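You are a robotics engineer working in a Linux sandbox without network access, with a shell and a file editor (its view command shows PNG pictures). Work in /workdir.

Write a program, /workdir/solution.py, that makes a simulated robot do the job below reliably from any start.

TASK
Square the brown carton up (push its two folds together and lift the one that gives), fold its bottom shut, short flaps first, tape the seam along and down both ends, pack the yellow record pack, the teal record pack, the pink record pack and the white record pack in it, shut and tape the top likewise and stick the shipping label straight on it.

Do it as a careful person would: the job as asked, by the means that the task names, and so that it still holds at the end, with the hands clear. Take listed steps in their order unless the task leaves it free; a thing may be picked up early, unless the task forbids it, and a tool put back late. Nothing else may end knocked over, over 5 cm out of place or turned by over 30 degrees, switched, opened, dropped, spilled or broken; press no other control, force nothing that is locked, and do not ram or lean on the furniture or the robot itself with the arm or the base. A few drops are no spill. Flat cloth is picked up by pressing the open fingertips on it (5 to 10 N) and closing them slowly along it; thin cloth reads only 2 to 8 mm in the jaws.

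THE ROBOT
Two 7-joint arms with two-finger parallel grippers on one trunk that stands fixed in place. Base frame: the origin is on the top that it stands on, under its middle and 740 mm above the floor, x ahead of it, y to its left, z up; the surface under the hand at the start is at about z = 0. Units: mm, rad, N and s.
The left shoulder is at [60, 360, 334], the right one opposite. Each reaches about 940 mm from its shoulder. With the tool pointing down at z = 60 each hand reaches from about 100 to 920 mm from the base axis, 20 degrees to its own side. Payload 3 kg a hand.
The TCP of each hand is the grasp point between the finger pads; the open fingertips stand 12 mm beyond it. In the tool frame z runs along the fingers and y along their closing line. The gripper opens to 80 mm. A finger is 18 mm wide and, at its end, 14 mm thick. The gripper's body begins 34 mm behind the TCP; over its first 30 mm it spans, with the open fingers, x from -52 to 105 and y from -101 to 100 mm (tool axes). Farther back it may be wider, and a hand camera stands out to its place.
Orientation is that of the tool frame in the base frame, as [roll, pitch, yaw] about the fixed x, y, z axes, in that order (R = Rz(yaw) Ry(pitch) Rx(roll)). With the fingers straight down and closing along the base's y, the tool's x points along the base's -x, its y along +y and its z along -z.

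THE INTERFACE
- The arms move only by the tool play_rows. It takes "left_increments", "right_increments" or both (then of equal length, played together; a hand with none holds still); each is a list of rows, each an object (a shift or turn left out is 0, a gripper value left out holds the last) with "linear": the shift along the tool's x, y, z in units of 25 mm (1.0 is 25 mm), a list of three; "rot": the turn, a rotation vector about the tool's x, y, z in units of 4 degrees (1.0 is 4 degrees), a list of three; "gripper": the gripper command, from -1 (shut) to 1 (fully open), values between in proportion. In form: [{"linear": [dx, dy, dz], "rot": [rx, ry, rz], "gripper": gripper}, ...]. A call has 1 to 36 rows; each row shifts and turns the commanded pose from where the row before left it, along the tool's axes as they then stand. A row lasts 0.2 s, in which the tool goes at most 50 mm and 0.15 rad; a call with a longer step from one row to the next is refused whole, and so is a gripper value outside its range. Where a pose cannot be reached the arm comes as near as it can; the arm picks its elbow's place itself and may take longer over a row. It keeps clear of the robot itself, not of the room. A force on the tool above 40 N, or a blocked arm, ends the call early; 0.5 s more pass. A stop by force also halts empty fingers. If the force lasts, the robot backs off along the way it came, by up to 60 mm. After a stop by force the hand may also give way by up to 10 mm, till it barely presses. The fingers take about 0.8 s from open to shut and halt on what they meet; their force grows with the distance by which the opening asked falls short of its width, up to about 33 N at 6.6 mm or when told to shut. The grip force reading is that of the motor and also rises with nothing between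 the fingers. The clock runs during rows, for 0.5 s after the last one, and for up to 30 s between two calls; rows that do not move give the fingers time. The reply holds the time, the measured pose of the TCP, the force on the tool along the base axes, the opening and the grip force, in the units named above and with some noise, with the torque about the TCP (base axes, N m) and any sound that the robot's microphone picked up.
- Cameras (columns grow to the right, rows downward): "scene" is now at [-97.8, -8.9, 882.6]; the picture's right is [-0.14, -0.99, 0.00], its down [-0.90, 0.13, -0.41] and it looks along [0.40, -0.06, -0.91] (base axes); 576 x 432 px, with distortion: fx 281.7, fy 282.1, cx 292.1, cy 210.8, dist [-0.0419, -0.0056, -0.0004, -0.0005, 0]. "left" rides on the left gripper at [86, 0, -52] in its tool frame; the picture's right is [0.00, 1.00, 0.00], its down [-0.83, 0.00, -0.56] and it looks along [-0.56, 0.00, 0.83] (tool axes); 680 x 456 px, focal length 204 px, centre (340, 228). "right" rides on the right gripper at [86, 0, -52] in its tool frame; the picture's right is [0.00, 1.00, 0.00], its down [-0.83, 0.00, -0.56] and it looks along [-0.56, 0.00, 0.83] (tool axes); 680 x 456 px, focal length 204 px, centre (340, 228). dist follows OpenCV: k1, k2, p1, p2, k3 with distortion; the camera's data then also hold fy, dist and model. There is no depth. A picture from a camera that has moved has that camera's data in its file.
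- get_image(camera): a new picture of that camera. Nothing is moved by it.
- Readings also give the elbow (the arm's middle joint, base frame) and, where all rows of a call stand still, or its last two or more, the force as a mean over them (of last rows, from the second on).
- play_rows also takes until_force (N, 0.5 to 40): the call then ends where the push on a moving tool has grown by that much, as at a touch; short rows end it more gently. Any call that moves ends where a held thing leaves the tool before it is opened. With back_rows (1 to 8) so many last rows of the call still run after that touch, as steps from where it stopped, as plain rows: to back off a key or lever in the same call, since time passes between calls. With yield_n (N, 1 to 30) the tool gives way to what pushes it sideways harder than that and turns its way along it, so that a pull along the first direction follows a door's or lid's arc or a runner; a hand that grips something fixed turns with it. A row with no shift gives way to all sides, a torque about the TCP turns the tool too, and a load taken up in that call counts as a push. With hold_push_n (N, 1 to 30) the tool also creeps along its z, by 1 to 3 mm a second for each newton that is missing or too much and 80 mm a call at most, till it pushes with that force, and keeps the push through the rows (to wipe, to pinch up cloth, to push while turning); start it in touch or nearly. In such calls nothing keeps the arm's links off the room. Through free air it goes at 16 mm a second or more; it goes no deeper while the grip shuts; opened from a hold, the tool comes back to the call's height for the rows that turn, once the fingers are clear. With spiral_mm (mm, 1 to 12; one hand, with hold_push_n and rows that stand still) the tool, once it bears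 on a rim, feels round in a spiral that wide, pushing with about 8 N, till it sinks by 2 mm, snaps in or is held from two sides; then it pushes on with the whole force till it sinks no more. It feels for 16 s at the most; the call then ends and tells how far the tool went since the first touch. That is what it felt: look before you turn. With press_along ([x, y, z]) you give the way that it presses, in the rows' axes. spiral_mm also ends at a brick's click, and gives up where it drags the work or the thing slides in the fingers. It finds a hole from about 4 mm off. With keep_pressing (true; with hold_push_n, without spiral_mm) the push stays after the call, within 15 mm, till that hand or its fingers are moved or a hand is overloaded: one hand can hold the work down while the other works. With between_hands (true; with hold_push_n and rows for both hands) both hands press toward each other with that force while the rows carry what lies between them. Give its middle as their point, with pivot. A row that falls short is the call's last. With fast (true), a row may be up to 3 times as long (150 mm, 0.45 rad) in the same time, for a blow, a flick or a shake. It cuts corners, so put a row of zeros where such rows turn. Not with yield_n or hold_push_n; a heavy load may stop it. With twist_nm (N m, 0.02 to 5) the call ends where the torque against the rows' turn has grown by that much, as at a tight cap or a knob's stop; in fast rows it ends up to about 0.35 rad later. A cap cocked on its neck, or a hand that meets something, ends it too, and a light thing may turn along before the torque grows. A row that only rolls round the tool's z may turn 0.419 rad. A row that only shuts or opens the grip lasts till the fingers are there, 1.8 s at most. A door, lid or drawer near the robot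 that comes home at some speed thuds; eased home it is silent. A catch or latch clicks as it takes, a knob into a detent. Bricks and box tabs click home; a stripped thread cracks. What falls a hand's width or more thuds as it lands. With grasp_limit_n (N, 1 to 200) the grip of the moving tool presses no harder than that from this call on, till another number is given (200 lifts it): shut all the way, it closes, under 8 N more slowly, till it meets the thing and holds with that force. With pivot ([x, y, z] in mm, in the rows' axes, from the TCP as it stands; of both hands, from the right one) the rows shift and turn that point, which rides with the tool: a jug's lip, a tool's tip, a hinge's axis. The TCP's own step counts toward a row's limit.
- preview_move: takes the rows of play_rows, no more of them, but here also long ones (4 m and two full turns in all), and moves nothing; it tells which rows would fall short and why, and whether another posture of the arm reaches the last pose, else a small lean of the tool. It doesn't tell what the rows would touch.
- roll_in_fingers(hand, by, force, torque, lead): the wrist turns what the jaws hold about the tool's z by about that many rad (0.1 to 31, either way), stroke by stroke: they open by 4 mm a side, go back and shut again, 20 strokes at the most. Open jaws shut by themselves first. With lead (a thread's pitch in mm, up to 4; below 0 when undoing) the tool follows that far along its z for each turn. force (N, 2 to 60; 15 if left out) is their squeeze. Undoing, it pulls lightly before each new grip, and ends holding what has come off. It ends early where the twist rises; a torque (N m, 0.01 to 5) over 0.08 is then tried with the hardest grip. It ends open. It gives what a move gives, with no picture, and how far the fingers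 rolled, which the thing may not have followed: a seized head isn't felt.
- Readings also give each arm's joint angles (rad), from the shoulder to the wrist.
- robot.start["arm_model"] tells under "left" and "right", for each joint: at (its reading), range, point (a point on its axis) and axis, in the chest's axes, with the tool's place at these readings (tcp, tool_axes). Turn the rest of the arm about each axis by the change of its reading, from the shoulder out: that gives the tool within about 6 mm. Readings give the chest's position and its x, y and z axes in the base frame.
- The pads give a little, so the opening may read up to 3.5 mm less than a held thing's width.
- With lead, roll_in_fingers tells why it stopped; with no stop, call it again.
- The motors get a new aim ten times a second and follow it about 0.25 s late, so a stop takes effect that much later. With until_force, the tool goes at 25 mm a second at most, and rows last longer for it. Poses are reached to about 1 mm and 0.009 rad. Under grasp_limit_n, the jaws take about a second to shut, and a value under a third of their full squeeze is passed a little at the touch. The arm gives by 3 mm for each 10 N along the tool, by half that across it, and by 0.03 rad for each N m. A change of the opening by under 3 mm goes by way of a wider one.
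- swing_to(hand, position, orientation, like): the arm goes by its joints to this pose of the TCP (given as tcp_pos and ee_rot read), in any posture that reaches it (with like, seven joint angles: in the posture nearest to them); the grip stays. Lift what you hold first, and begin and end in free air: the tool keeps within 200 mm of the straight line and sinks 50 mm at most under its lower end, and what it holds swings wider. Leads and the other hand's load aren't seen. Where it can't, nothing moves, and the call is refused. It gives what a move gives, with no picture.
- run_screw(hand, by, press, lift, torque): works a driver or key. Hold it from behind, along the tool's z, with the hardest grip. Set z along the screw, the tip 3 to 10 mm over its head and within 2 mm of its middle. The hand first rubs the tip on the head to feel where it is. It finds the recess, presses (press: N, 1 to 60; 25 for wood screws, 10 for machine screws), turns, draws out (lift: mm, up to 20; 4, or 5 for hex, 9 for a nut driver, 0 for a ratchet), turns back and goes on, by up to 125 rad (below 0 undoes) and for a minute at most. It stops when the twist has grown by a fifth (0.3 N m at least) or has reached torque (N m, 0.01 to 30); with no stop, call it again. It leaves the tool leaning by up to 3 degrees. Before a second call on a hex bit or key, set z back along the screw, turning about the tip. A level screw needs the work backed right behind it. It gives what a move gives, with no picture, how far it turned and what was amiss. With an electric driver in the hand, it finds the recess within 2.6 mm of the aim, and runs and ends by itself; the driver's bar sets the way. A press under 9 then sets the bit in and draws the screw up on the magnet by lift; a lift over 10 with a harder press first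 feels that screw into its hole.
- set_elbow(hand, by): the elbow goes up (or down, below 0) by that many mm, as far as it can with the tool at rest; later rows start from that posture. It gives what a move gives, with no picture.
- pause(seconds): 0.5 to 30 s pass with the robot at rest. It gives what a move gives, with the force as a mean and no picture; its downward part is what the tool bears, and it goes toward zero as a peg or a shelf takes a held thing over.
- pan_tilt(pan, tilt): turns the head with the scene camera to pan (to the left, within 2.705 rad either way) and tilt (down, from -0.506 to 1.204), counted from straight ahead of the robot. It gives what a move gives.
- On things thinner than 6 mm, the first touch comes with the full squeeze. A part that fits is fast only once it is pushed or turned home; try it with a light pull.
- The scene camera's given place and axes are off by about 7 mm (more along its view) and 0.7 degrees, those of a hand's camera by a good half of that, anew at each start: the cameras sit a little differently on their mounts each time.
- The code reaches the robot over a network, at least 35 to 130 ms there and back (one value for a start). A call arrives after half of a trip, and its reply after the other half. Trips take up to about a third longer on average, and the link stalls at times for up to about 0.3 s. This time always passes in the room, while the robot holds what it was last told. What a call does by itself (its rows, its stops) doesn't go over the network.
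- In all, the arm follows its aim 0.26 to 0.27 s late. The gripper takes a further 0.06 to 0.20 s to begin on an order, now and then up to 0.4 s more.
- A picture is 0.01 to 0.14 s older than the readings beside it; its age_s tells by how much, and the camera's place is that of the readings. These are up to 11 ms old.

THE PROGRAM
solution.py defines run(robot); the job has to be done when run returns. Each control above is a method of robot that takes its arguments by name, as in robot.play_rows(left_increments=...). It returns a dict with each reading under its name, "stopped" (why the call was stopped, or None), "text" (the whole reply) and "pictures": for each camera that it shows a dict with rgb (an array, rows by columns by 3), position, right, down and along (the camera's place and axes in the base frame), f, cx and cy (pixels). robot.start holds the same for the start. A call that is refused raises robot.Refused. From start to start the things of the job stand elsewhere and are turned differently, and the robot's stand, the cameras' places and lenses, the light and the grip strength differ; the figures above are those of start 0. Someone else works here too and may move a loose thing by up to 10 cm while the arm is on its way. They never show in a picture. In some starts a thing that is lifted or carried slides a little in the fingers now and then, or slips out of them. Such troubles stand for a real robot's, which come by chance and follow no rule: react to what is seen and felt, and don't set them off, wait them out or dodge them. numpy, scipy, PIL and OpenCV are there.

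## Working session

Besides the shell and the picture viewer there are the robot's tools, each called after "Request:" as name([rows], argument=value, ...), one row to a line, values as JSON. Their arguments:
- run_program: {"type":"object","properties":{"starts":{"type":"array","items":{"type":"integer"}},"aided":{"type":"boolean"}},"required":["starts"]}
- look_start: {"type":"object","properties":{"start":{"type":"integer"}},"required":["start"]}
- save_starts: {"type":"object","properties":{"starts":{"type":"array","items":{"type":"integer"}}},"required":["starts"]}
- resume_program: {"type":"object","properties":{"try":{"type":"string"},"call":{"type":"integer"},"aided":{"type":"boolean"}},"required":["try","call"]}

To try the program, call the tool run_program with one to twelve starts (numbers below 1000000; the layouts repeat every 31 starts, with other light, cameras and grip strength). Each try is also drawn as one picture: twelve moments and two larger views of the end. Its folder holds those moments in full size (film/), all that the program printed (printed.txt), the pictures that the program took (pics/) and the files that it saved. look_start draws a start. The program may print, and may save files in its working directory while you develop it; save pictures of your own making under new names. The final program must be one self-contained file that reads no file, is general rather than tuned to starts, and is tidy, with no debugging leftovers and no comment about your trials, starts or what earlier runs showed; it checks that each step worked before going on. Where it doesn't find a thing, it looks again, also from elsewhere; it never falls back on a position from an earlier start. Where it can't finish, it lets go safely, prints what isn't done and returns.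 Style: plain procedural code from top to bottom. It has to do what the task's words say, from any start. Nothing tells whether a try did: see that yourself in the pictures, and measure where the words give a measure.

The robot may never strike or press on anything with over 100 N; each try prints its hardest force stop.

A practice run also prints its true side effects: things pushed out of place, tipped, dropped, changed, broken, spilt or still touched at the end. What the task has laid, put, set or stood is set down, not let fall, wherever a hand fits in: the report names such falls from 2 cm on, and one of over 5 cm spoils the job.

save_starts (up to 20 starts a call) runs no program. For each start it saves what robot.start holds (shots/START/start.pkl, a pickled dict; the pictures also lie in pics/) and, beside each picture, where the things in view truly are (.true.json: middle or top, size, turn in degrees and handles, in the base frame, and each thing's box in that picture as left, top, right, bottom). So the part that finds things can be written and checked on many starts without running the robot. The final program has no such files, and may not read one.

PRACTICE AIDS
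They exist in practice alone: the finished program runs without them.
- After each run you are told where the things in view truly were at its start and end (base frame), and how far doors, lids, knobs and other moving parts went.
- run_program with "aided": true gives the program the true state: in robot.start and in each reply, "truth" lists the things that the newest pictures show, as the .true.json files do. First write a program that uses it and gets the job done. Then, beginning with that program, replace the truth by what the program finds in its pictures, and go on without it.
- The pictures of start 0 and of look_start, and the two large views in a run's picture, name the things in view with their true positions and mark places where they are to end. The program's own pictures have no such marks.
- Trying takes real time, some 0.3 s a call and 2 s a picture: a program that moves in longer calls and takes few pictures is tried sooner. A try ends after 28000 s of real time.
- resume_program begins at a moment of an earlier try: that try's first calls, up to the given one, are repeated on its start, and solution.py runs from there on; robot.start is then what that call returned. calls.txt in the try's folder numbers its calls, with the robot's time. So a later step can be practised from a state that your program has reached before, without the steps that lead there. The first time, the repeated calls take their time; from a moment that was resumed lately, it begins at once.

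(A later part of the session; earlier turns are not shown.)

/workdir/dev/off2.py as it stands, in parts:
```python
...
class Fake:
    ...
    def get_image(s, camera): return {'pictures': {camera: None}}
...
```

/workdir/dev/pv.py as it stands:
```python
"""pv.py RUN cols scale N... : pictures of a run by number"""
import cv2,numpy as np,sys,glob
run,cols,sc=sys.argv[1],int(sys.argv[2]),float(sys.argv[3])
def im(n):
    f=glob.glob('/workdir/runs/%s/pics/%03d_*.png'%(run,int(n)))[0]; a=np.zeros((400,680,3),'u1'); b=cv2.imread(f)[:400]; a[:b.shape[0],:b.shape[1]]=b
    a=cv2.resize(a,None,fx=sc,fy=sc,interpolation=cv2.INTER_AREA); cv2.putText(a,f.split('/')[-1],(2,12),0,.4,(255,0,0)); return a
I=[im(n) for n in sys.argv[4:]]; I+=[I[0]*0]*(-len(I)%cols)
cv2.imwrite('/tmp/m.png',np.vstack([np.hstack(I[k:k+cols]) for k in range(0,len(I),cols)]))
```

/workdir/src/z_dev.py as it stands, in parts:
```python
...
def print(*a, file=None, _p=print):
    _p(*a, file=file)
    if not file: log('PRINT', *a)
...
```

View /tmp/m2.png

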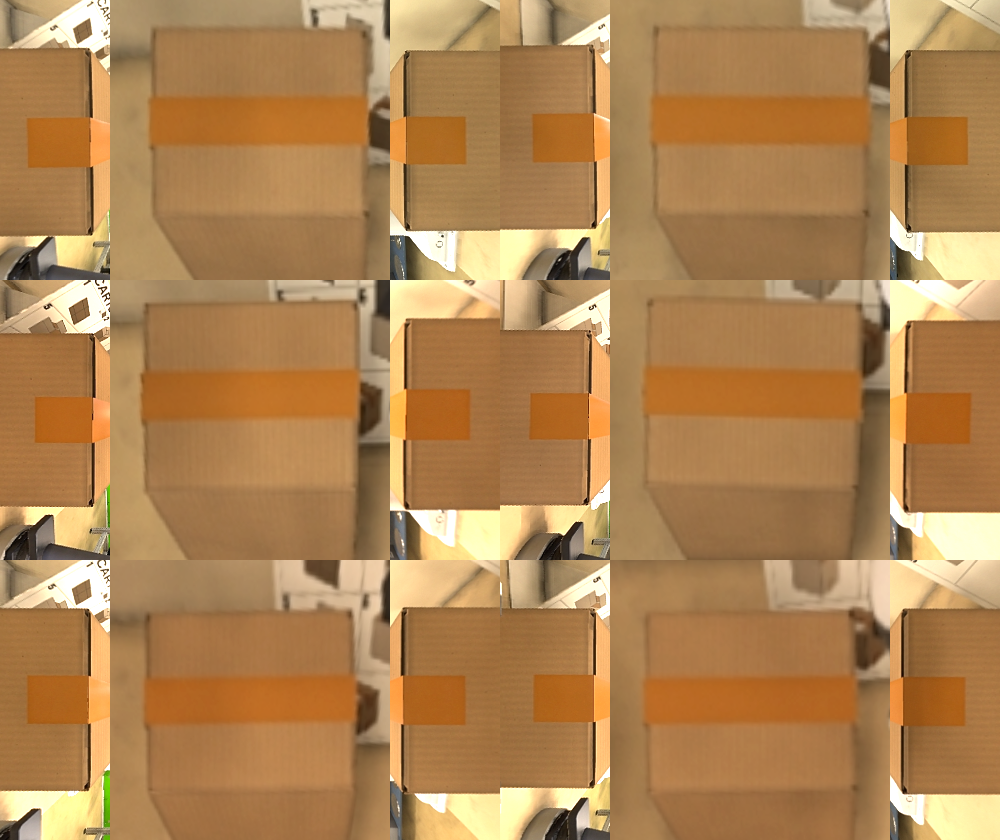

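```bash
cd /workdir; ls runs/101_start335/pics/*.png | xargs -n1 basename | awk -F_ '$1>=250 && $1<=420' | tr '\n' ' '; sed -n 285,345p runs/101_start335/calls.txt | cut -c1-160; grep -n "does not bear" -B42 -A25 solution.py | cut -c1-140
```

```text
250_right.png 251_scene.png 253_left.png 254_right.png 255_scene.png 259_left.png 260_right.png 261_scene.png 267_right.png 285_right.png 334_scene.png 335_scene.png 337_right.png 340_right.png 342_right.png 343_scene.png 350_left.png 351_right.png 352_scene.png 360_left.png 361_right.png 362_scene.png 375_left.png 376_right.png 377_scene.png 390_right.png 392_right.png 394_right.png 396_scene.png 403_right.png 415_right.png 420_right.png 285 556.2 s play_rows
286 558.4 s play_rows
287 562.3 s swing_to
288 564.2 s swing_to
289 566.3 s swing_to
290 569.3 s swing_to
291 571.2 s swing_to
292 572.7 s swing_to
293 574.4 s swing_to
294 576.7 s swing_to
295 578.7 s swing_to
296 580.7 s swing_to
297 581.5 s swing_to
298 581.6 s get_image
299 581.8 s get_image
300 584.1 s swing_to
301 584.2 s get_image
302 586.5 s swing_to
303 588.1 s swing_to
304 588.2 s get_image
305 590.5 s swing_to
306 590.5 s get_image
307 590.8 s get_image
308 622.5 s swing_to
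309 625.0 s swing_to
310 627.9 s swing_to
311 629.6 s swing_to
312 631.4 s swing_to
313 631.5 s get_image
314 631.7 s get_image
315 631.9 s get_image
316 634.4 s play_rows
317 637.0 s play_rows
318 638.2 s play_rows
319 639.4 s play_rows
320 641.2 s play_rows
321 642.2 s play_rows
322 644.2 s play_rows
323 644.3 s get_image
324 644.5 s get_image
325 644.7 s get_image
326 648.7 s swing_to
327 650.8 s swing_to
328 652.9 s swing_to
329 654.8 s swing_to
330 657.7 s swing_to
331 659.2 s swing_to
332 662.6 s swing_to
333 665.3 s swing_to
334 666.1 s play_rows
335 668.3 s swing_to
336 670.4 s swing_to
337 671.2 s play_rows
338 671.3 s get_image
339 671.5 s get_image
340 671.7 s get_image
341 676.6 s swing_to
342 679.0 s swing_to
343 683.3 s swing_to
344 685.3 s swing_to
345 686.8 s swing_to
1999-    let_go(place, 50)
2000-    go(R, *at_gun(place, grip, 30, 70), stride=20)
2001-    see('gun', look(R))
2002-
2003-
2004-def handy_place():
2005-    """A place beside the label feeder where the arm easily gets at the gun with the grip for taping."""
2006-    places = [(vec(STATE['table'][0] - 487, y, 29), rot(Z, 22)) for y in range(-655, -760, -20)]
2007-    return max(places, key=lambda place: gap(place[0] + GUN_BALLS[:, :3] @ place[1].T, GUN_BALLS[:, 3],
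2008-                                             THINGS['feeder']).min().clip(max=20))
2009-
2010-
2011-def put_gun_handy():
2012-    lay_gun(handy_place())
2013-
2014-
2015-def put_gun_back():
2016-    lay_gun(STATE['gun place'])
2017-
2018-
2019-def put_gun_aside():
2020-    """Lays the gun in the table's corner, because the hand needs its place to get at the label."""
2021-    lay_gun((STATE['table'] + vec(-180, 75, 29), np.eye(3)))
2022-
2023-
2024-def on_seam(grip, along, up, lean, beyond=0, roll=0):
2025-    """The hand's pose with the roller's axis at this place over the seam, the gun leaning ahead by lean."""
2026-    rim, u = STATE['rim']
2027-    far = np.cross(Z, u)
2028-    axes = rot(u, roll) @ frame(far, -Z * cos(lean) - u * sin(lean))
2029-    return holding(rim + along * u + beyond * far + (up + 2) * Z - axes @ ROLLER, axes, grip)
2030-
2031-
2032-def roll_on(grip, stages, into, newtons, give, depth=0):
2033-    """Rolls the gun through the stages while it presses into the carton with about that force.
2034-
2035-    The roller gives by so many mm a newton.  Tells how much deeper than the stages it had to be aimed at last.
2036-    """
2037-    for stage in stages:
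2038-        push = 0
2039-        while push < 0.52 * newtons:
2040-            if depth > 25 * give:
2041:                raise Trouble('the roller does not bear on the carton')
2042-            go(R, moved(on_seam(grip, *stage), depth * into), stride=4, turn=0.07, rest=2, retries=1)
2043-            push = -(force(R) + GUN_WEIGHT * Z) @ into
2044-            depth += give * np.clip(newtons - push, -3, 4)
2045-    return depth
2046-
2047-
2048-def tape():
2049-    """Rolls tape up the left end, along the seam and down the right end, while the left hand holds the flaps."""
2050-    def way(*stages):
2051-        return [on_seam(grip, *stage) for stage in stages]
2052-
2053-    see_upright(look(L, R, SCENE))
2054-    (rim, u), grip = STATE['rim'], GUN_GRIP
2055-    if not take_gun([grip]):
2056-        raise Trouble('the tape gun does not lie handy')
2057-    lead = way((230, 53, 10, 135, 21), (-60, 53, 10, 135, 21), (-122, 38, 7, 40), (-142, 5, 5), (-140, -60, 2))
2058-    begun = lead + way((-118, -60, 2), (-118, 12, 2), (-96, 12, 2))
2059-    starts, options = postures(R, lead[0]), []
2060-    for steep in (74, 68, 62, 56):  # the farther the gun leans on the right end, the less it pries the fingers apart
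2061-        traced = trace(R, starts, begun + way((70, 12, 51), (124, 8, 54), (120, -10, steep), (120, -62, steep),
2062-                                              (118, -52, 40), (170, 0, 45)))
2063-        costs = strain(R, traced, alone=True) + strain(R, trace(R, starts, begun)) + (74 - steep) / 60
2064-        options += [(cost, {R: q}, steep) for cost, q in zip(costs, starts)]
2065-    steep = take_best(options, carton(2))
2066-    go(R, *lead[1:], stride=30, rest=2)
```

```bash
cd /workdir; sed -n 2066,2150p solution.py; sed -n 225,287p runs/101_start335/calls.txt | tr '\n' ';'; cd dev; python3 pv.py 101_start335 3 0.62 259 261 285 334 340 342 375 376 377
```

```text
    go(R, *lead[1:], stride=30, rest=2)
    grip = see_held(*STATE['held'])
    HEARD.clear()
    go(R, *way((-128, -60, 2)), stride=8)
    depth = 0
    for _ in range(6):  # the tape is heard as soon as its end sticks
        depth = roll_on(grip, [(-113, -60, 2)], u, 6, 1, depth)
        if 'rip' in HEARD:
            break
    roll_on(grip, [(-113, up, 2) for up in range(-46, 0, 14)], u, 6, 1, depth)
    go(R, *way((-114, 4, 2), (-112, 15, 2), (-96, 15, 2)), stride=4, retries=1)
    roll_on(grip, [(-96, 10, 2)], -Z, 7, 0.3)
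    if 'rip' not in HEARD:
        raise Trouble('the tape does not come off the roll')
    go(L, astride(rim, u, 90, 12), beside_seam(rim, u, 12), stride=10)
    go(L, beside_seam(rim, u, -3), stride=2, rest=2, retries=1)
    bear_down(L, 14)
    roll_on(grip, [(along, 10, min(29 + along / 3, 51)) for along in range(-76, 105, 20)], -Z, 7, 0.3)
    go(R, *way((113, 10, 52), (124, 8, 54), (128, 0, 56), (127, -10, steep)), stride=4, retries=1)
    depth = roll_on(grip, [(123, up, steep) for up in range(-10, -63, -13)], -u, 6, 0.45)
    HEARD.clear()
    for lean in (56, 50, *range(46, 35, -2)):  # tipping the gun back brings its blade onto the tape
        depth = roll_on(grip, [(124, -52, lean)], -u, 2.5, 0.8, depth)
        if 'snap' in HEARD:
            break
    else:
        raise Trouble('the tape is not cut')
    go(R, *way((135, -50, 45), (170, 0, 45)), stride=15)
    go(L, beside_seam(rim, u, 20), beside_seam(rim - 60 * u, u, 70))
    travel(L, ASIDE[L], carton(2))


def shows_tape(view, along, up):
    """Tells whether the carton is redder at this place on the seam's line than beside it, as it is under tape."""
    middle, sides = (np.median(shown(view, on_carton(along, beyonds, up), 2)[:, 1])
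                     for beyonds in ((-12, -8, 8, 12), (-44, -38, 38, 44)))
    return middle - sides > 0.08


def taped():
    """Looks at the seam and at both ends, and tells whether the tape runs over them without a gap."""
    rim, u = STATE['rim']
    for hand, side in SIGN.items():
        hop(hand, *([viewing(rim + 250 * side * u + 70 * Z, rim + 108 * side * u - 20 * Z, up)] for up in (Z, -Z)),
            work=carton(2))
        go(hand, grip=80)
    left, right, scene = views = look(L, R, SCENE)
    see_upright(views)
    travel(L, ASIDE[L], carton(2))
    return (all(shows_tape(scene, along, 2) or shows_tape(left if along < 0 else right, along, 2)
                for along in range(-96, 97, 8))
            and all(shows_tape(left, -108, up) and shows_tape(right, 108, up) for up in range(-44, -7, 6)))


def seal(put_gun_down):
    """Shuts and tapes the upper side, unless that is done already."""
    if min(STATE['flaps']) < 90 or not taped():
        put_gun_handy()
        shut()
        tape()
        put_gun_down()
        if not taped():
            raise Trouble('the tape does not cover the seam and both ends')


# ---------------------------------------------------------------- labelling
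# A label's place is its middle and the direction from there to the end by which it is taken.

def at_label(middle, free, back, up, slope=38):
    """The right hand's pose at the label's corner, the fingers pointing across the label and down by slope."""
    out = np.cross(Z, free)
    return middle + 47 * free + (33 + back) * out + (up - 3) * Z, frame(-out * cos(slope) - Z * sin(slope), -free)


def on_label(middle, free, along, across, up=0, lean=21):
    """The left hand's pose with the edge of its shut fingertips at this place on the label."""
    out = np.cross(Z, free)
    side = rot(Z, -35) @ -out
    return touching(middle + along * free + across * out - 8 * side + up * Z, Z, leaning(side, lean, side))


def at_feeder():
    """The right hand's way down to the label on the feeder, and up with it."""
    middle, axes = PLACES['feeder']
    return [at_label(middle, axes[:, 0], *stage) for stage in ((50, 110), (30, 12), (0, 0), (0, 20), (0, 110))]
225 431.8 s get_image;226 438.3 s play_rows;227 440.6 s play_rows;228 442.0 s play_rows;229 442.1 s get_image;230 442.2 s get_image;231 442.4 s get_image;232 446.1 s swing_to;233 447.7 s swing_to;234 449.4 s swing_to;235 450.9 s swing_to;236 452.2 s play_rows;237 452.3 s get_image;238 453.6 s play_rows;239 454.4 s play_rows;240 455.6 s play_rows;241 457.4 s play_rows;242 459.0 s play_rows;243 467.8 s swing_to;244 469.6 s swing_to;245 471.3 s swing_to;246 472.9 s swing_to;247 474.3 s swing_to;248 475.4 s swing_to;249 477.1 s swing_to;250 478.8 s swing_to;251 480.8 s swing_to;252 485.4 s play_rows;253 485.5 s get_image;254 486.9 s play_rows;255 488.7 s play_rows;256 490.6 s play_rows;257 492.4 s play_rows;258 494.2 s play_rows;259 496.0 s play_rows;260 498.6 s play_rows;261 500.0 s play_rows;262 502.8 s play_rows;263 505.4 s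 play_rows;264 507.1 s play_rows;265 509.5 s play_rows;266 512.7 s play_rows;267 515.9 s play_rows;268 519.1 s play_rows;269 522.3 s play_rows;270 525.6 s play_rows;271 528.8 s play_rows;272 531.8 s play_rows;273 534.0 s play_rows;274 536.2 s play_rows;275 540.5 s play_rows;276 543.3 s play_rows;277 545.7 s play_rows;278 546.9 s play_rows;279 548.1 s play_rows;280 549.3 s play_rows;281 550.5 s play_rows;282 551.7 s play_rows;283 553.0 s play_rows;284 554.2 s play_rows;285 556.2 s play_rows;286 558.4 s play_rows;287 562.3 s swing_to;
```

View /tmp/m.png

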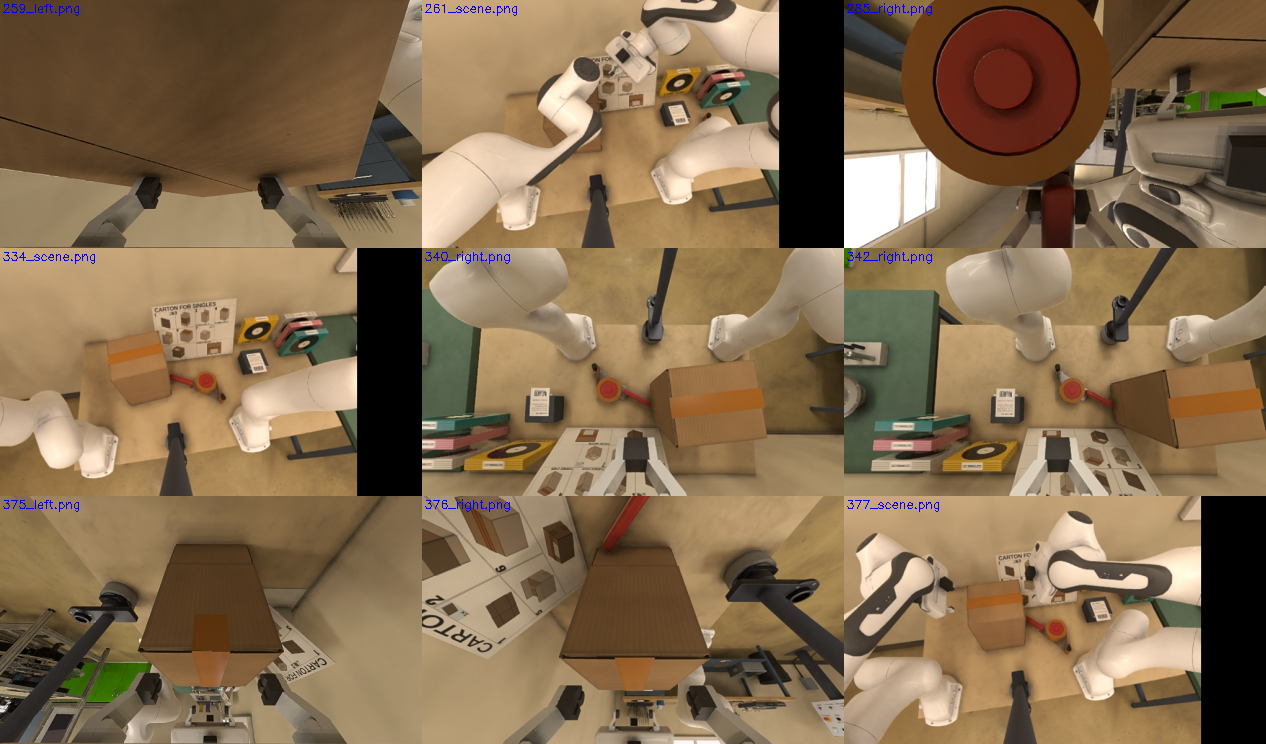

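```bash
cd /workdir; cat > solution.py <<'E'
def run(robot):
    print(robot.start['text'])
    for c in ('right', 'left', 'scene'):
        r = robot.get_image(camera=c)
    for t in r.get('truth', []):
        if 'gun' in str(t) or 'carton' in str(t):
            print(str(t)[:500])
E
grep -n "^def go" -A62 dev/old/solution_101.py; grep -n "^def let_be\|^def recover\|^def attempt\|^def run\|^def free\|^def clear" dev/old/solution_101.py; sed -n 2255,2359p dev/old/solution_101.py
```

```text
234:def go(hand, *poses, grip=None, **options):
235-    play({hand: list(poses) or [AIM[hand]]}, {hand: grip}, **options)
236-
237-
238-def moved(pose, shift):
239-    return pose[0] + shift, pose[1]
240-
241-
242-def shift(hand, by, **options):
243-    go(hand, moved(AIM[hand], by), **options)
244-
245-
246-def feel(shifts, newtons, stride=1.5):
247-    """Shifts the hands slowly until they meet something, and tells whether they did."""
248-    start = dict(AIM)
249-    ways = in_step({hand: [start[hand], moved(start[hand], by)] for hand, by in shifts.items()}, stride)
250-    stopped = command('play_rows', until_force=newtons,
251-                      **{hand + '_increments': rows(way, None) for hand, way in ways.items()})
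252-    for hand, by in shifts.items():
253-        if not stopped:
254-            AIM[hand] = ways[hand][-1]
255-        elif "row's line" in stopped:
256-            AIM[hand] = moved(start[hand], unit(by) * ((measured(hand)[0] - start[hand][0]) @ unit(by)))
257-    return bool(stopped)
258-
259-
260-def bear_down(hand, newtons, weight=0):
261-    """Raises or lowers the hand till it presses down with about that force, and tells by how much it did."""
262-    start = AIM[hand][0]
263-    for leeway in np.linspace(1.5, 3.5, 9):
264-        excess = force(hand)[2] + weight - newtons
265-        if abs(excess) < leeway:
266-            return AIM[hand][0] - start
267-        shift(hand, Z * np.clip(excess / 3, -2.5, 2.5), stride=1.3, rest=3, retries=1)
268-    raise Trouble('the carton is not where the hand should press on it')
269-
270-
271-def slide(hand, pose, newtons, stride):
272-    """Slides the fingertips, pressed down with that force, to the pose's place on what they touch."""
273-    for _ in range(4):
274-        height = AIM[hand][0][2] + (AIM[hand][1] - pose[1])[2] @ vec(9 * np.sign(-pose[1][2, 0]), 0, 12)
275-        try:
276-            return go(hand, (vec(*pose[0][:2], height), pose[1]), stride=stride, turn=0.05, rest=2,
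277-                      hold_push_n=newtons, press_along=unit(-(AIM[hand][1] + pose[1])[2]).tolist())
278-        except Trouble:
279-            continue
280-    raise Trouble('the fingertips do not slide on')
281-
282-
283-def settle(*hands):
284-    """Takes out what is left between the commanded poses and the measured ones."""
285-    ways = {hand: [AIM[hand]] for hand in hands}
286-    AIM.update({hand: measured(hand) for hand in hands})
287-    play(ways)
288-
289-
290-# ---------------------------------------------------------------- the arms: postures and swings
291-
292-LOWEST = vec(-2.862, -1.728, -2.862, 0.105, -2.862, -0.576, -3.648)
293-HIGHEST = vec(2.862, 1.728, 2.862, 3.037, 2.862, 3.124, 2.077)
294-EASY = vec(0, 0, 0, 2.3, 0, 1.2, -0.8)
295-ASIDE = {L: vec(-2.1, 0.25, 0.7, 1.9, -0.2, 1.1, -0.6), R: vec(0.15, -0.3, -1.6, 2.1, -0.3, 1.1, -0.6)}
296-SHOULDER = {L: vec(60, 360, 334), R: vec(60, -360, 334)}
457:def clearances(hand, q, blocks):
1262:def free_spot(name):
2332:def attempt(what, step, arguments):
2350:def run(robot):
    go(L, grip=0)
    place = label_seen()
    for across in (-27, -9, 9, 27):
        stroke(place, across, 46, -46)
    go(L, moved(AIM[L], 20 * Z), on_label(*place, -25, -18, 90))
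    label_seen()
    travel(L, ASIDE[L], carton(2))


# ---------------------------------------------------------------- the job

def rest_arms():
    for hand in (R, L):
        travel(hand, ASIDE[hand], carton(92, 350))


def retreat():
    """Draws the hands back, and sets down what the right one holds."""
    if 'held' in STATE and width(R) < 10:
        del STATE['held'], LOAD[R]
    for hand in (R, L):
        with suppress(Trouble):
            if hand == R and 'held' in STATE and STATE['held'][0] in PACKS:
                shift(R, max((500 if 'rim' in STATE else 390) - AIM[R][0][2], 1) * Z, stride=15, retries=1)
            elif AIM[hand][0][2] < 420:
                shift(hand, 40 * Z - 40 * AIM[hand][1][:, 2], stride=10, retries=1)
    with suppress(Trouble):
        travel(L, ASIDE[L], carton(92, 350))
    if 'held' in STATE and STATE['held'][0] == 'gun':
        put_gun_handy()
    elif 'held' in STATE:
        name, grip = STATE['held']
        centre, axes = PLACES[name]
        way = [holding(centre + up * Z, axes, grip) for up in (245, 30)]
        hop(R, way, work=carton(92, 350))
        go(R, way[1])
        stand_pack(name, centre, PACK_GRIP if 'rim' in STATE else PARK_GRIP)
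    rest_arms()


def look_again():
    """Finds anew what a mishap may have moved."""
    with suppress(Trouble):
        if 'rim' in STATE:
            sprung = [flaps for flaps in flaps_after().values() if flaps[0] < 90]
            seam = on_carton(range(-100, 101, 10), (-5, 5), 2)
            if STATE['flaps'] > sprung[-1] and share_of('orange', look(SCENE), seam) < 0.5:
                STATE['flaps'] = sprung[-1]
            see_upright(look(SCENE), [flaps for flaps in sprung if flaps > STATE['flaps']][:1])
        elif 'lying' in STATE:
            see_lying(look(SCENE))
    for name in BOUNDS:
        if name in PLACES and name not in THINGS:
            search(name)


def job():
    """(what, step, arguments) for each step, in their order."""
    todo = [('finding the things', survey, ()), ('laying the tape gun ready', put_gun_handy, ())]
    todo += [('standing the %s pack aside' % name, park, (name,)) for name in reversed(PACKS)]
    todo += [('squaring the carton up', square, ()),
             ('standing it up', stand_up, ()),
             ('shutting and taping the bottom', seal, (put_gun_handy,)),
             ('laying the tape gun down', put_gun_handy, ()),
             ('turning the carton over', turn_over, ()),
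             ('opening the top', splay, ())]
    for name, slot in zip(PACKS, SLOTS):
        todo += [('packing the %s pack' % name, stow, (name, *slot)), ('checking it', check_pack, (name, *slot))]
    return todo + [('shutting and taping the top', seal, (put_gun_aside,)),
                   ('laying the tape gun aside', put_gun_aside, ()),
                   ('taking the label', take_label, ()),
                   ('laying it on the carton', lay_label, ()),
                   ('wiping it down', wipe_label, ()),
                   ('putting the tape gun back', put_gun_back, ()),
                   ('drawing the hands back', rest_arms, ())]


def attempt(what, step, arguments):
    """Does a step, with a fresh look after each mishap, and tells whether it worked."""
    troubles = Trouble, STATE['robot'].Refused
    for again in range(8):
        try:
            if again:
                look_again()
            if again in (1, 4) and 'rim' in STATE and not LOAD:
                bring_back()
            step(*arguments)
            return True
        except troubles as trouble:
            print('Trouble in %s: %s' % (what, trouble))
        with suppress(*troubles):
            retreat()
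    return False


def run(robot):
    STATE.update(robot=robot, readings=robot.start)
    AIM.update({hand: measured(hand) for hand in (L, R)})
    todo = job()
    while todo and attempt(*todo[0]):
        del todo[0]
    if todo:
        if todo[0][1] is lay_label and LOAD:
            attempt('putting the label back', put_label_back, ())
        print('Not done:', '; '.join(what for what, _, _ in todo))
```

Request:
resume_program(try="101_start335", call=274, aided=true)

```text
start 335: the program ran to its end; ended at 537 s after 3 calls; force stops 0; side effects: ds carton front bottom is still touched; ds gun is still touched; picture: runs/102_start335/film.png
truly, at the start (base frame, mm): yellow record pack middle [139.0, 155.0, 92.0], turned -88.0 degrees; brown carton inside top [117.0, -90.0, 94.0], turned -90.0 degrees; teal record pack middle [219.0, 159.0, 92.0], turned -91.0 degrees; pink record pack middle [299.0, 155.0, 92.0], turned -90.0 degrees; white record pack middle [379.0, 159.0, 92.0], turned -92.0 degrees; shipping label middle [324.0, -470.0, 75.0], turned -90.0 degrees; leaflet middle [540.0, -180.0, 133.0], turned -90.0 degrees; brown carton back top flap middle [363.0, -270.0, 12.0], turned to 0.0 degrees (shut 90.0, open 0.0); label feeder middle [350.0, -470.0, 38.0], turned -90.0 degrees; brown carton front top flap middle [363.0, -90.0, 2.0], turned to 0.0 degrees (shut 90.0, open 0.0); brown carton left top flap middle [359.0, -75.0, 9.0], turned to 0.0 degrees (shut 90.0, open 0.0); brown carton back wall middle [214.0, -270.0, 12.0], turned to 178.0 degrees (shut 90.0, open 0.0)
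truly, at the end (base frame, mm): brown carton middle [219.0, 58.0, 194.0], turned -93.0 degrees; yellow record pack middle [518.0, -526.0, 92.0], turned 90.0 degrees; brown carton inside top [310.0, 52.0, 291.0], turned -93.0 degrees; teal record pack middle [397.0, -751.0, 92.0], turned 90.0 degrees; pink record pack middle [457.0, -750.0, 92.0], turned 90.0 degrees; white record pack middle [518.0, -749.0, 92.0], turned -90.0 degrees; shipping label middle [324.0, -470.0, 75.0], turned -90.0 degrees; brown carton front bottom flap middle [264.0, 55.0, 297.0], turned to 90.0 degrees (shut 90.0, open 0.0); red tape gun middle [296.0, -127.0, 437.0], turned 86.0 degrees; brown carton right bottom flap middle [307.0, -9.0, 293.0], turned to 89.7 degrees (shut 90.0, open 0.0); brown carton back bottom flap middle [356.0, 48.0, 297.0], turned to 90.0 degrees (shut 90.0, open 0.0); brown carton right wall middle [304.0, -55.0, 194.0], turned to 89.6 degrees (shut 90.0, open 0.0); brown carton front top flap middle [220.0, 58.0, 45.0], turned to 0.8 degrees (shut 90.0, open 0.0); leaflet middle [540.0, -180.0, 133.0], turned -90.0 degrees
truly, parts that move: brown carton back top flap turns from 90 (shut) to 0 (open) degrees: 0 at the start, -0.4 to 1.9 on the way, 1.6 at the end; brown carton front top flap turns from 90 (shut) to 0 (open) degrees: 0 at the start, 0 to 2.4 on the way, 0.8 at the end; brown carton left top flap turns from 90 (shut) to 0 (open) degrees: 0 at the start, 0 to 0.3 on the way, 0.1 at the end; brown carton back wall turns from 90 (shut) to 0 (open) degrees: 178 at the start, 45.9 to 178 on the way, 90.4 at the end; brown carton left wall turns from 90 (shut) to 0 (open) degrees: 2 at the start, 2 to 134.1 on the way, 89.6 at the end; brown carton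 left bottom flap turns from 90 (shut) to 0 (open) degrees: 0 at the start, 0 to 92.6 on the way, 89.7 at the end; brown carton back bottom flap turns from 90 (shut) to 0 (open) degrees: 0 at the start, -1.4 to 90.2 on the way, 90 at the end; brown carton front bottom flap turns from 90 (shut) to 0 (open) degrees: 0 at the start, -1.5 to 90 on the way, 90 at the end
time_s: 536.2
left_tcp_pos: [227.1, 58.2, 312.8]
left_ee_rot: [3.142, 0.283, 3.082]
left_ft_force: [-0.7, 4.3, 14.7]
left_mean force: [0.25, 2.88, 14.48]
left_wrist_torque: [0.19, 0.08, 0.05]
left_width: 80.0
left_grasp_force: 0.4
left_joint angles: [0.572, -0.838, 0.602, 2.81, 0.253, 0.92, 0.841]
left_elbow: [-125.7, 424.0, 595.2]
right_tcp_pos: [299.7, -170.8, 448.5]
right_ee_rot: [-1.957, 0.55, 0.841]
right_ft_force: [-0.9, 0.9, 1.2]
right_mean force: [0.29, 0.45, 2.1]
right_wrist_torque: [0.55, -0.07, 0.01]
right_width: 21.7
right_grasp_force: 43.2
right_joint angles: [-1.44, 1.271, 1.984, 2.414, 0.18, 1.587, -2.525]
right_elbow: [171.6, -640.8, 459.2]
right joints allow a turn about the tool's z of: [5.236, -1.396]
chest position: [-0.2, -0.2, 334.1]
chest axes: [[1.0, 0.0, 0.0001], [0.0, 1.0, 0.0], [-0.0001, 0.0, 1.0]]
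head pan, tilt: [-0.14, 1.119]
heard: rip
{'name': 'brown carton', 'centre': [219.0, 58.0, 194.0], 'size': [210.0, 206.0, 4.0], 'yaw': -93.0, 'tilt': 90, 'foot_top_z': [91.0, 297.0]}
{'name': 'brown carton inside', 'top': [310.0, 52.0, 291.0], 'size': [198.0, 168.0], 'yaw': -93.0}
{'name': 'brown carton front bottom flap', 'centre': [264.0, 55.0, 297.0], 'handles': [[304.0, 87.0, 297.0]], 'moves': 'turns', 'axis': [0.06, 1.0, 0.0], 'pivot': [219.0, 58.0, 297.0], 'now': 90.0, 'shut_open': [90.0, 0.0]}
{'name': 'red tape gun', 'centre': [296.0, -127.0, 437.0], 'size': [307.0, 125.0, 58.0], 'yaw': 86.0, 'tilt': 90, 'foot_top_z': [294.0, 580.0], 'handles': [[291.0, -212.0, 481.0]]}
{'name': 'brown carton right bottom flap', 'centre': [307.0, -9.0, 293.0], 'handles': [[281.0, 30.0, 294.0]], 'moves': 'turns', 'axis': [-1.0, 0.07, 0.0], 'pivot': [304.0, -55.0, 293.0], 'now': 89.7, 'shut_open': [90.0, 0.0]}
{'name': 'brown carton back bottom flap', 'centre': [356.0, 48.0, 297.0], 'handles': [[317.0, 17.0, 297.0]], 'moves': 'turns', 'axis': [-0.06, -1.0, 0.0], 'pivot': [402.0, 46.0, 297.0], 'now': 90.0, 'shut_open': [90.0, 0.0]}
{'name': 'brown carton right wall', 'centre': [304.0, -55.0, 194.0], 'moves': 'turns', 'axis': [0.0, 0.0, 1.0], 'pivot': [214.0, -47.0, 194.0], 'now': 89.6, 'shut_open': [90.0, 0.0]}
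{'name': 'brown carton front top flap', 'centre': [220.0, 58.0, 45.0], 'handles': [[220.0, 58.0, 8.0]], 'moves': 'turns', 'axis': [-0.06, -1.0, 0.0], 'pivot': [219.0, 58.0, 91.0], 'now': 0.8, 'shut_open': [90.0, 0.0]}
```

Request:
resume_program(try="101_start335", call=275, aided=true)

```text
start 335: the program ran to its end; ended at 543 s after 3 calls; force stops 0; side effects: ds carton front bottom is still touched; ds gun is still touched; picture: runs/103_start335/film.png
truly, at the start (base frame, mm): yellow record pack middle [139.0, 155.0, 92.0], turned -88.0 degrees; brown carton inside top [117.0, -90.0, 94.0], turned -90.0 degrees; teal record pack middle [219.0, 159.0, 92.0], turned -91.0 degrees; pink record pack middle [299.0, 155.0, 92.0], turned -90.0 degrees; white record pack middle [379.0, 159.0, 92.0], turned -92.0 degrees; shipping label middle [324.0, -470.0, 75.0], turned -90.0 degrees; leaflet middle [540.0, -180.0, 133.0], turned -90.0 degrees; brown carton back top flap middle [363.0, -270.0, 12.0], turned to 0.0 degrees (shut 90.0, open 0.0); label feeder middle [350.0, -470.0, 38.0], turned -90.0 degrees; brown carton front top flap middle [363.0, -90.0, 2.0], turned to 0.0 degrees (shut 90.0, open 0.0); brown carton left top flap middle [359.0, -75.0, 9.0], turned to 0.0 degrees (shut 90.0, open 0.0); brown carton back wall middle [214.0, -270.0, 12.0], turned to 178.0 degrees (shut 90.0, open 0.0)
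truly, at the end (base frame, mm): brown carton middle [219.0, 58.0, 194.0], turned -93.0 degrees; yellow record pack middle [518.0, -526.0, 92.0], turned 90.0 degrees; brown carton inside top [310.0, 52.0, 291.0], turned -93.0 degrees; teal record pack middle [397.0, -751.0, 92.0], turned 90.0 degrees; pink record pack middle [457.0, -750.0, 92.0], turned 90.0 degrees; white record pack middle [518.0, -749.0, 92.0], turned -90.0 degrees; shipping label middle [324.0, -470.0, 75.0], turned -90.0 degrees; brown carton front bottom flap middle [264.0, 55.0, 297.0], turned to 90.0 degrees (shut 90.0, open 0.0); red tape gun middle [293.0, -193.0, 376.0], turned 87.0 degrees; brown carton right bottom flap middle [307.0, -9.0, 293.0], turned to 89.7 degrees (shut 90.0, open 0.0); brown carton back bottom flap middle [356.0, 48.0, 297.0], turned to 89.9 degrees (shut 90.0, open 0.0); brown carton right wall middle [304.0, -55.0, 194.0], turned to 89.6 degrees (shut 90.0, open 0.0); brown carton front top flap middle [220.0, 58.0, 45.0], turned to 0.8 degrees (shut 90.0, open 0.0); leaflet middle [540.0, -180.0, 133.0], turned -90.0 degrees; label feeder middle [350.0, -470.0, 38.0], turned -90.0 degrees
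truly, parts that move: brown carton back top flap turns from 90 (shut) to 0 (open) degrees: 0 at the start, 0 to 0 on the way, 0 at the end; brown carton front top flap turns from 90 (shut) to 0 (open) degrees: 0 at the start, 0 to 0.8 on the way, 0.8 at the end; brown carton left top flap turns from 90 (shut) to 0 (open) degrees: 0 at the start, 0 to 0 on the way, 0 at the end; brown carton back wall turns from 90 (shut) to 0 (open) degrees: 178 at the start, 178 to 178 on the way, 178 at the end; brown carton front bottom flap turns from 90 (shut) to 0 (open) degrees: 90 at the start, 90 to 90 on the way, 90 at the end; brown carton right bottom flap turns from 90 (shut) to 0 (open) degrees: 89.7 at the start, 89.7 to 89.7 on the way, 89.7 at the end; brown carton back bottom flap turns from 90 (shut) to 0 (open) degrees: 90 at the start, 89.9 to 90 on the way, 89.9 at the end; brown carton right wall turns from 90 (shut) to 0 (open) degrees: 89.6 at the start, 89.6 to 89.6 on the way, 89.6 at the end
time_s: 542.6
left_tcp_pos: [227.1, 58.2, 312.8]
left_ee_rot: [-3.14, 0.283, 3.082]
left_ft_force: [-0.7, 4.0, 14.6]
left_wrist_torque: [0.19, 0.05, 0.05]
left_width: 80.0
left_grasp_force: 0.5
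left_joint angles: [0.572, -0.838, 0.602, 2.81, 0.255, 0.92, 0.841]
left_elbow: [-123.0, 424.6, 596.5]
right_tcp_pos: [296.2, -238.1, 370.4]
right_ee_rot: [-1.719, 0.23, 0.939]
right_ft_force: [0.3, 0.2, -3.8]
right_wrist_torque: [-0.32, 0.0, -0.02]
right_width: 22.1
right_grasp_force: 42.9
right_joint angles: [-1.656, 1.443, 1.744, 2.548, 0.068, 1.639, -2.929]
right_elbow: [115.5, -677.1, 388.8]
right joints allow a turn about the tool's z of: [5.934, -0.873]
chest position: [-0.2, -0.2, 334.1]
chest axes: [[1.0, 0.0, 0.0001], [0.0, 1.0, 0.0], [-0.0001, 0.0, 1.0]]
head pan, tilt: [-0.14, 1.119]
{'name': 'brown carton', 'centre': [219.0, 58.0, 194.0], 'size': [210.0, 206.0, 4.0], 'yaw': -93.0, 'tilt': 90, 'foot_top_z': [91.0, 297.0]}
{'name': 'brown carton inside', 'top': [310.0, 52.0, 291.0], 'size': [198.0, 168.0], 'yaw': -93.0}
{'name': 'brown carton front bottom flap', 'centre': [264.0, 55.0, 297.0], 'handles': [[304.0, 87.0, 297.0]], 'moves': 'turns', 'axis': [0.06, 1.0, 0.0], 'pivot': [219.0, 58.0, 297.0], 'now': 90.0, 'shut_open': [90.0, 0.0]}
{'name': 'red tape gun', 'centre': [293.0, -193.0, 376.0], 'size': [307.0, 125.0, 58.0], 'yaw': 87.0, 'tilt': 90, 'foot_top_z': [275.0, 478.0], 'handles': [[287.0, -288.0, 385.0]]}
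{'name': 'brown carton right bottom flap', 'centre': [307.0, -9.0, 293.0], 'handles': [[281.0, 30.0, 294.0]], 'moves': 'turns', 'axis': [-1.0, 0.07, 0.0], 'pivot': [304.0, -55.0, 293.0], 'now': 89.7, 'shut_open': [90.0, 0.0]}
{'name': 'brown carton back bottom flap', 'centre': [356.0, 48.0, 297.0], 'handles': [[317.0, 17.0, 297.0]], 'moves': 'turns', 'axis': [-0.06, -1.0, 0.0], 'pivot': [402.0, 46.0, 297.0], 'now': 90.0, 'shut_open': [90.0, 0.0]}
{'name': 'brown carton right wall', 'centre': [304.0, -55.0, 194.0], 'moves': 'turns', 'axis': [0.0, 0.0, 1.0], 'pivot': [214.0, -47.0, 194.0], 'now': 89.6, 'shut_open': [90.0, 0.0]}
{'name': 'brown carton front top flap', 'centre': [220.0, 58.0, 45.0], 'handles': [[220.0, 58.0, 8.0]], 'moves': 'turns', 'axis': [-0.06, -1.0, 0.0], 'pivot': [219.0, 58.0, 91.0], 'now': 0.8, 'shut_open': [90.0, 0.0]}
```

Request:
resume_program(try="101_start335", call=276, aided=true)

```text
start 335: the program ran to its end; ended at 546 s after 3 calls; force stops 0; side effects: ds carton front bottom is still touched; ds gun is still touched; picture: runs/104_start335/film.png
truly, at the start (base frame, mm): yellow record pack middle [139.0, 155.0, 92.0], turned -88.0 degrees; brown carton inside top [117.0, -90.0, 94.0], turned -90.0 degrees; teal record pack middle [219.0, 159.0, 92.0], turned -91.0 degrees; pink record pack middle [299.0, 155.0, 92.0], turned -90.0 degrees; white record pack middle [379.0, 159.0, 92.0], turned -92.0 degrees; shipping label middle [324.0, -470.0, 75.0], turned -90.0 degrees; leaflet middle [540.0, -180.0, 133.0], turned -90.0 degrees; brown carton back top flap middle [363.0, -270.0, 12.0], turned to 0.0 degrees (shut 90.0, open 0.0); label feeder middle [350.0, -470.0, 38.0], turned -90.0 degrees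; brown carton front top flap middle [363.0, -90.0, 2.0], turned to 0.0 degrees (shut 90.0, open 0.0); brown carton left top flap middle [359.0, -75.0, 9.0], turned to 0.0 degrees (shut 90.0, open 0.0); brown carton back wall middle [214.0, -270.0, 12.0], turned to 178.0 degrees (shut 90.0, open 0.0)
truly, at the end (base frame, mm): brown carton middle [218.0, 58.0, 194.0], turned -93.0 degrees; yellow record pack middle [518.0, -526.0, 92.0], turned 90.0 degrees; brown carton inside top [309.0, 52.0, 291.0], turned -93.0 degrees; teal record pack middle [397.0, -751.0, 92.0], turned 90.0 degrees; pink record pack middle [457.0, -750.0, 92.0], turned 90.0 degrees; white record pack middle [518.0, -749.0, 92.0], turned -90.0 degrees; shipping label middle [324.0, -470.0, 75.0], turned -90.0 degrees; brown carton front bottom flap middle [263.0, 55.0, 297.0], turned to 90.0 degrees (shut 90.0, open 0.0); red tape gun middle [293.0, -198.0, 364.0], turned 86.0 degrees; brown carton right bottom flap middle [306.0, -9.0, 293.0], turned to 89.7 degrees (shut 90.0, open 0.0); brown carton back bottom flap middle [355.0, 48.0, 297.0], turned to 89.9 degrees (shut 90.0, open 0.0); brown carton right wall middle [303.0, -55.0, 194.0], turned to 89.6 degrees (shut 90.0, open 0.0); brown carton front top flap middle [219.0, 58.0, 45.0], turned to 1.3 degrees (shut 90.0, open 0.0); leaflet middle [540.0, -180.0, 133.0], turned -90.0 degrees; label feeder middle [350.0, -470.0, 38.0], turned -90.0 degrees
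truly, parts that move: brown carton back top flap turns from 90 (shut) to 0 (open) degrees: 0 at the start, 0 to 0 on the way, 0 at the end; brown carton front top flap turns from 90 (shut) to 0 (open) degrees: 0 at the start, 0 to 1.3 on the way, 1.3 at the end; brown carton left top flap turns from 90 (shut) to 0 (open) degrees: 0 at the start, 0 to 0 on the way, 0 at the end; brown carton back wall turns from 90 (shut) to 0 (open) degrees: 178 at the start, 178 to 178 on the way, 178 at the end; brown carton front bottom flap turns from 90 (shut) to 0 (open) degrees: 90 at the start, 90 to 90 on the way, 90 at the end; brown carton right bottom flap turns from 90 (shut) to 0 (open) degrees: 89.7 at the start, 89.7 to 89.7 on the way, 89.7 at the end; brown carton back bottom flap turns from 90 (shut) to 0 (open) degrees: 90 at the start, 89.9 to 90 on the way, 89.9 at the end; brown carton right wall turns from 90 (shut) to 0 (open) degrees: 89.6 at the start, 89.6 to 89.6 on the way, 89.6 at the end
time_s: 545.5
left_tcp_pos: [226.1, 58.2, 312.6]
left_ee_rot: [-3.14, 0.286, 3.08]
left_ft_force: [-1.2, 4.7, 24.1]
left_wrist_torque: [0.29, 0.09, 0.29]
left_width: 80.0
left_grasp_force: 0.5
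left_joint angles: [0.576, -0.841, 0.606, 2.813, 0.255, 0.918, 0.845]
left_elbow: [-124.0, 425.6, 595.5]
right_tcp_pos: [296.8, -241.9, 356.2]
right_ee_rot: [-1.696, 0.188, 0.942]
right_ft_force: [0.3, 0.2, -3.7]
right_wrist_torque: [-0.32, 0.0, -0.02]
right_width: 22.1
right_grasp_force: 42.9
right_joint angles: [-1.665, 1.47, 1.696, 2.555, 0.037, 1.641, -2.974]
right_elbow: [113.5, -680.1, 376.8]
left joints allow a turn about the tool's z of: [5.585, -1.745]
right joints allow a turn about the tool's z of: [5.934, -0.873]
chest position: [-0.2, -0.2, 334.1]
chest axes: [[1.0, 0.0, 0.0001], [0.0, 1.0, 0.0], [-0.0001, 0.0, 1.0]]
head pan, tilt: [-0.14, 1.119]
{'name': 'brown carton', 'centre': [218.0, 58.0, 194.0], 'size': [210.0, 206.0, 4.0], 'yaw': -93.0, 'tilt': 90, 'foot_top_z': [91.0, 297.0]}
{'name': 'brown carton inside', 'top': [309.0, 52.0, 291.0], 'size': [198.0, 168.0], 'yaw': -93.0}
{'name': 'brown carton front bottom flap', 'centre': [263.0, 55.0, 297.0], 'handles': [[303.0, 87.0, 297.0]], 'moves': 'turns', 'axis': [0.06, 1.0, 0.0], 'pivot': [218.0, 58.0, 297.0], 'now': 90.0, 'shut_open': [90.0, 0.0]}
{'name': 'red tape gun', 'centre': [293.0, -198.0, 364.0], 'size': [307.0, 125.0, 58.0], 'yaw': 86.0, 'tilt': 90, 'foot_top_z': [269.0, 459.0], 'handles': [[288.0, -292.0, 368.0]]}
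{'name': 'brown carton right bottom flap', 'centre': [306.0, -9.0, 293.0], 'handles': [[280.0, 30.0, 294.0]], 'moves': 'turns', 'axis': [-1.0, 0.07, 0.0], 'pivot': [303.0, -55.0, 293.0], 'now': 89.7, 'shut_open': [90.0, 0.0]}
{'name': 'brown carton back bottom flap', 'centre': [355.0, 48.0, 297.0], 'handles': [[316.0, 17.0, 297.0]], 'moves': 'turns', 'axis': [-0.06, -1.0, 0.0], 'pivot': [401.0, 46.0, 297.0], 'now': 89.9, 'shut_open': [90.0, 0.0]}
{'name': 'brown carton right wall', 'centre': [303.0, -55.0, 194.0], 'moves': 'turns', 'axis': [0.0, 0.0, 1.0], 'pivot': [213.0, -47.0, 194.0], 'now': 89.6, 'shut_open': [90.0, 0.0]}
{'name': 'brown carton front top flap', 'centre': [219.0, 58.0, 45.0], 'handles': [[220.0, 58.0, 8.0]], 'moves': 'turns', 'axis': [-0.06, -1.0, 0.0], 'pivot': [218.0, 58.0, 91.0], 'now': 1.3, 'shut_open': [90.0, 0.0]}
```

```bash
cd /workdir; sed -n 150,233p dev/old/solution_101.py
```

```text
        count = len(next(iter(move.values())))
        for hand in ways:
            ways[hand] += move.get(hand, ways[hand][-1:] * count)
    return ways


# ---------------------------------------------------------------- readings and straight moves

def other(hand):
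    return L if hand == R else R


def measured(hand):
    now = STATE['readings']
    return vec(*now[hand + '_tcp_pos']), Rotation.from_euler('xyz', now[hand + '_ee_rot']).as_matrix()


def force(hand):
    now = STATE['readings']
    return vec(*now.get(hand + '_mean force', now[hand + '_ft_force']))


def width(hand):
    return STATE['readings'][hand + '_width']


def joints(hand):
    return vec(*STATE['readings'][hand + '_joint angles'])


def command(name, **arguments):
    """Calls a control that moves the robot, and tells why it was stopped ('' if it was not)."""
    reply = STATE['readings'] = getattr(STATE['robot'], name)(**arguments)
    HEARD.extend(re.findall(r'\w+', reply.get('heard') or ''))
    stopped = reply['stopped'] or ''
    if stopped:
        AIM.update({hand: measured(hand) for hand in (L, R)})
    if LOAD and 'left the tool' in stopped:
        STATE.pop('held', None)
        LOAD.clear()
        raise Slipped('it slipped out of the fingers')
    return stopped


def rows(way, opening):
    result = []
    for (p, axes), (p2, axes2) in zip(way, way[1:]):
        turn = np.degrees(Rotation.from_matrix(axes.T @ axes2).as_rotvec())
        result.append({'linear': ((p2 - p) @ axes / 25).tolist(), 'rot': (turn / 4).tolist()})
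        if opening is not None:
            result[-1]['gripper'] = opening / 40 - 1
    return result


def play(ways, grips=None, stride=45, turn=0.14, rest=0, retries=0, **options):
    """Moves the hands together along their ways, and then holds still for rest rows.

    After a stop by force it creeps on past that place, so many times.
    """
    ways = in_step({hand: [AIM[hand]] + way + way[-1:] * rest for hand, way in ways.items()}, stride, turn)
    count = len(next(iter(ways.values())))
    for first in range(0, count - 1, 36):
        before = dict(AIM)
        part = {hand: way[first:first + 37] for hand, way in ways.items()}
        increments = {hand + '_increments': rows(way, (grips or {}).get(hand)) for hand, way in part.items()}
        stopped = command('play_rows', **increments, **options)
        if stopped and retries:
            row = re.search(r'row (\d+)', stopped)
            onward = min(first + (int(row[1]) - 1 if row else 36), count - 1)
            remaining = {hand: ways.get(hand, [before[hand]] * count)[onward:] for hand in (L, R)}
            play({hand: way[:3] for hand, way in remaining.items()}, grips, 1.5, turn, 0, retries - 1)
            return play({hand: way[3:] or way[-1:] for hand, way in remaining.items()},
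                        grips, stride, turn, rest, retries - 1)
        if stopped:
            raise Trouble(stopped)
        for hand, way in part.items():
            AIM[hand] = (measured(hand)[0], way[-1][1]) if 'hold_push_n' in options else way[-1]
        for hand, way in part.items():
            if any(key.startswith(hand + ' hand out of reach') for key in STATE['readings']):
                AIM[hand] = measured(hand)
                if steps(AIM[hand], way[-1], 12, 0.08) > 1:
                    raise Trouble('a pose is out of reach')
```

```bash
cd /workdir; cat > solution.py <<'E'
def run(robot):
    s = robot.start
    print(s['stopped'], {k: s[k] for k in s if any(w in k for w in ('ft_force', 'tcp_pos', 'ee_rot', 'width', 'heard', 'torque'))})
    for c in ('right', 'left', 'scene'):
        r = robot.get_image(camera=c)
E
```

```text
(no output)
```

Request:
resume_program(try="101_start335", call=277)

```text
start 335: the program ran to its end; ended at 548 s after 3 calls; force stops 0; side effects: ds carton front bottom is still touched; ds gun is still touched; picture: runs/105_start335/film.png
truly, at the start (base frame, mm): yellow record pack middle [139.0, 155.0, 92.0], turned -88.0 degrees; brown carton inside top [117.0, -90.0, 94.0], turned -90.0 degrees; teal record pack middle [219.0, 159.0, 92.0], turned -91.0 degrees; pink record pack middle [299.0, 155.0, 92.0], turned -90.0 degrees; white record pack middle [379.0, 159.0, 92.0], turned -92.0 degrees; shipping label middle [324.0, -470.0, 75.0], turned -90.0 degrees; leaflet middle [540.0, -180.0, 133.0], turned -90.0 degrees; brown carton back top flap middle [363.0, -270.0, 12.0], turned to 0.0 degrees (shut 90.0, open 0.0); label feeder middle [350.0, -470.0, 38.0], turned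 -90.0 degrees; brown carton front top flap middle [363.0, -90.0, 2.0], turned to 0.0 degrees (shut 90.0, open 0.0); brown carton left top flap middle [359.0, -75.0, 9.0], turned to 0.0 degrees (shut 90.0, open 0.0); brown carton back wall middle [214.0, -270.0, 12.0], turned to 178.0 degrees (shut 90.0, open 0.0)
truly, at the end (base frame, mm): brown carton middle [218.0, 58.0, 194.0], turned -93.0 degrees; yellow record pack middle [518.0, -526.0, 92.0], turned 90.0 degrees; brown carton inside top [309.0, 52.0, 291.0], turned -93.0 degrees; teal record pack middle [397.0, -751.0, 92.0], turned 90.0 degrees; pink record pack middle [457.0, -750.0, 92.0], turned 90.0 degrees; white record pack middle [518.0, -749.0, 92.0], turned -90.0 degrees; shipping label middle [324.0, -470.0, 75.0], turned -90.0 degrees; brown carton front bottom flap middle [263.0, 55.0, 297.0], turned to 90.0 degrees (shut 90.0, open 0.0); red tape gun middle [292.0, -210.0, 338.0], turned 86.0 degrees; brown carton right bottom flap middle [306.0, -9.0, 293.0], turned to 89.7 degrees (shut 90.0, open 0.0); brown carton back bottom flap middle [356.0, 48.0, 297.0], turned to 89.9 degrees (shut 90.0, open 0.0); brown carton right wall middle [303.0, -55.0, 194.0], turned to 89.6 degrees (shut 90.0, open 0.0); brown carton front top flap middle [219.0, 58.0, 45.0], turned to 1.3 degrees (shut 90.0, open 0.0); brown carton right top flap middle [303.0, -55.0, 49.0], turned to -0.0 degrees (shut 90.0, open 0.0); leaflet middle [540.0, -180.0, 133.0], turned -90.0 degrees; label feeder middle [350.0, -470.0, 38.0], turned -90.0 degrees
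truly, parts that move: brown carton back top flap turns from 90 (shut) to 0 (open) degrees: 0 at the start, 0 to 0 on the way, 0 at the end; brown carton front top flap turns from 90 (shut) to 0 (open) degrees: 0 at the start, 0 to 1.3 on the way, 1.3 at the end; brown carton left top flap turns from 90 (shut) to 0 (open) degrees: 0 at the start, 0 to 0 on the way, 0 at the end; brown carton back wall turns from 90 (shut) to 0 (open) degrees: 178 at the start, 178 to 178 on the way, 178 at the end; brown carton front bottom flap turns from 90 (shut) to 0 (open) degrees: 90 at the start, 90 to 90 on the way, 90 at the end; brown carton right bottom flap turns from 90 (shut) to 0 (open) degrees: 89.7 at the start, 89.7 to 89.7 on the way, 89.7 at the end; brown carton back bottom flap turns from 90 (shut) to 0 (open) degrees: 90 at the start, 89.9 to 90 on the way, 89.9 at the end; brown carton right wall turns from 90 (shut) to 0 (open) degrees: 89.6 at the start, 89.6 to 89.6 on the way, 89.6 at the end
None {'left_tcp_pos': [226.1, 58.2, 312.6], 'left_ee_rot': [-3.14, 0.288, 3.08], 'left_ft_force': [-1.0, 4.8, 24.1], 'left_wrist_torque': [0.28, 0.09, 0.3], 'left_width': 80.0, 'right_tcp_pos': [295.2, -252.9, 323.3], 'right_ee_rot': [-1.607, 0.047, 0.953], 'right_ft_force': [0.4, 0.0, -3.8], 'right_wrist_torque': [-0.29, 0.0, -0.03], 'right_width': 22.1}
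```

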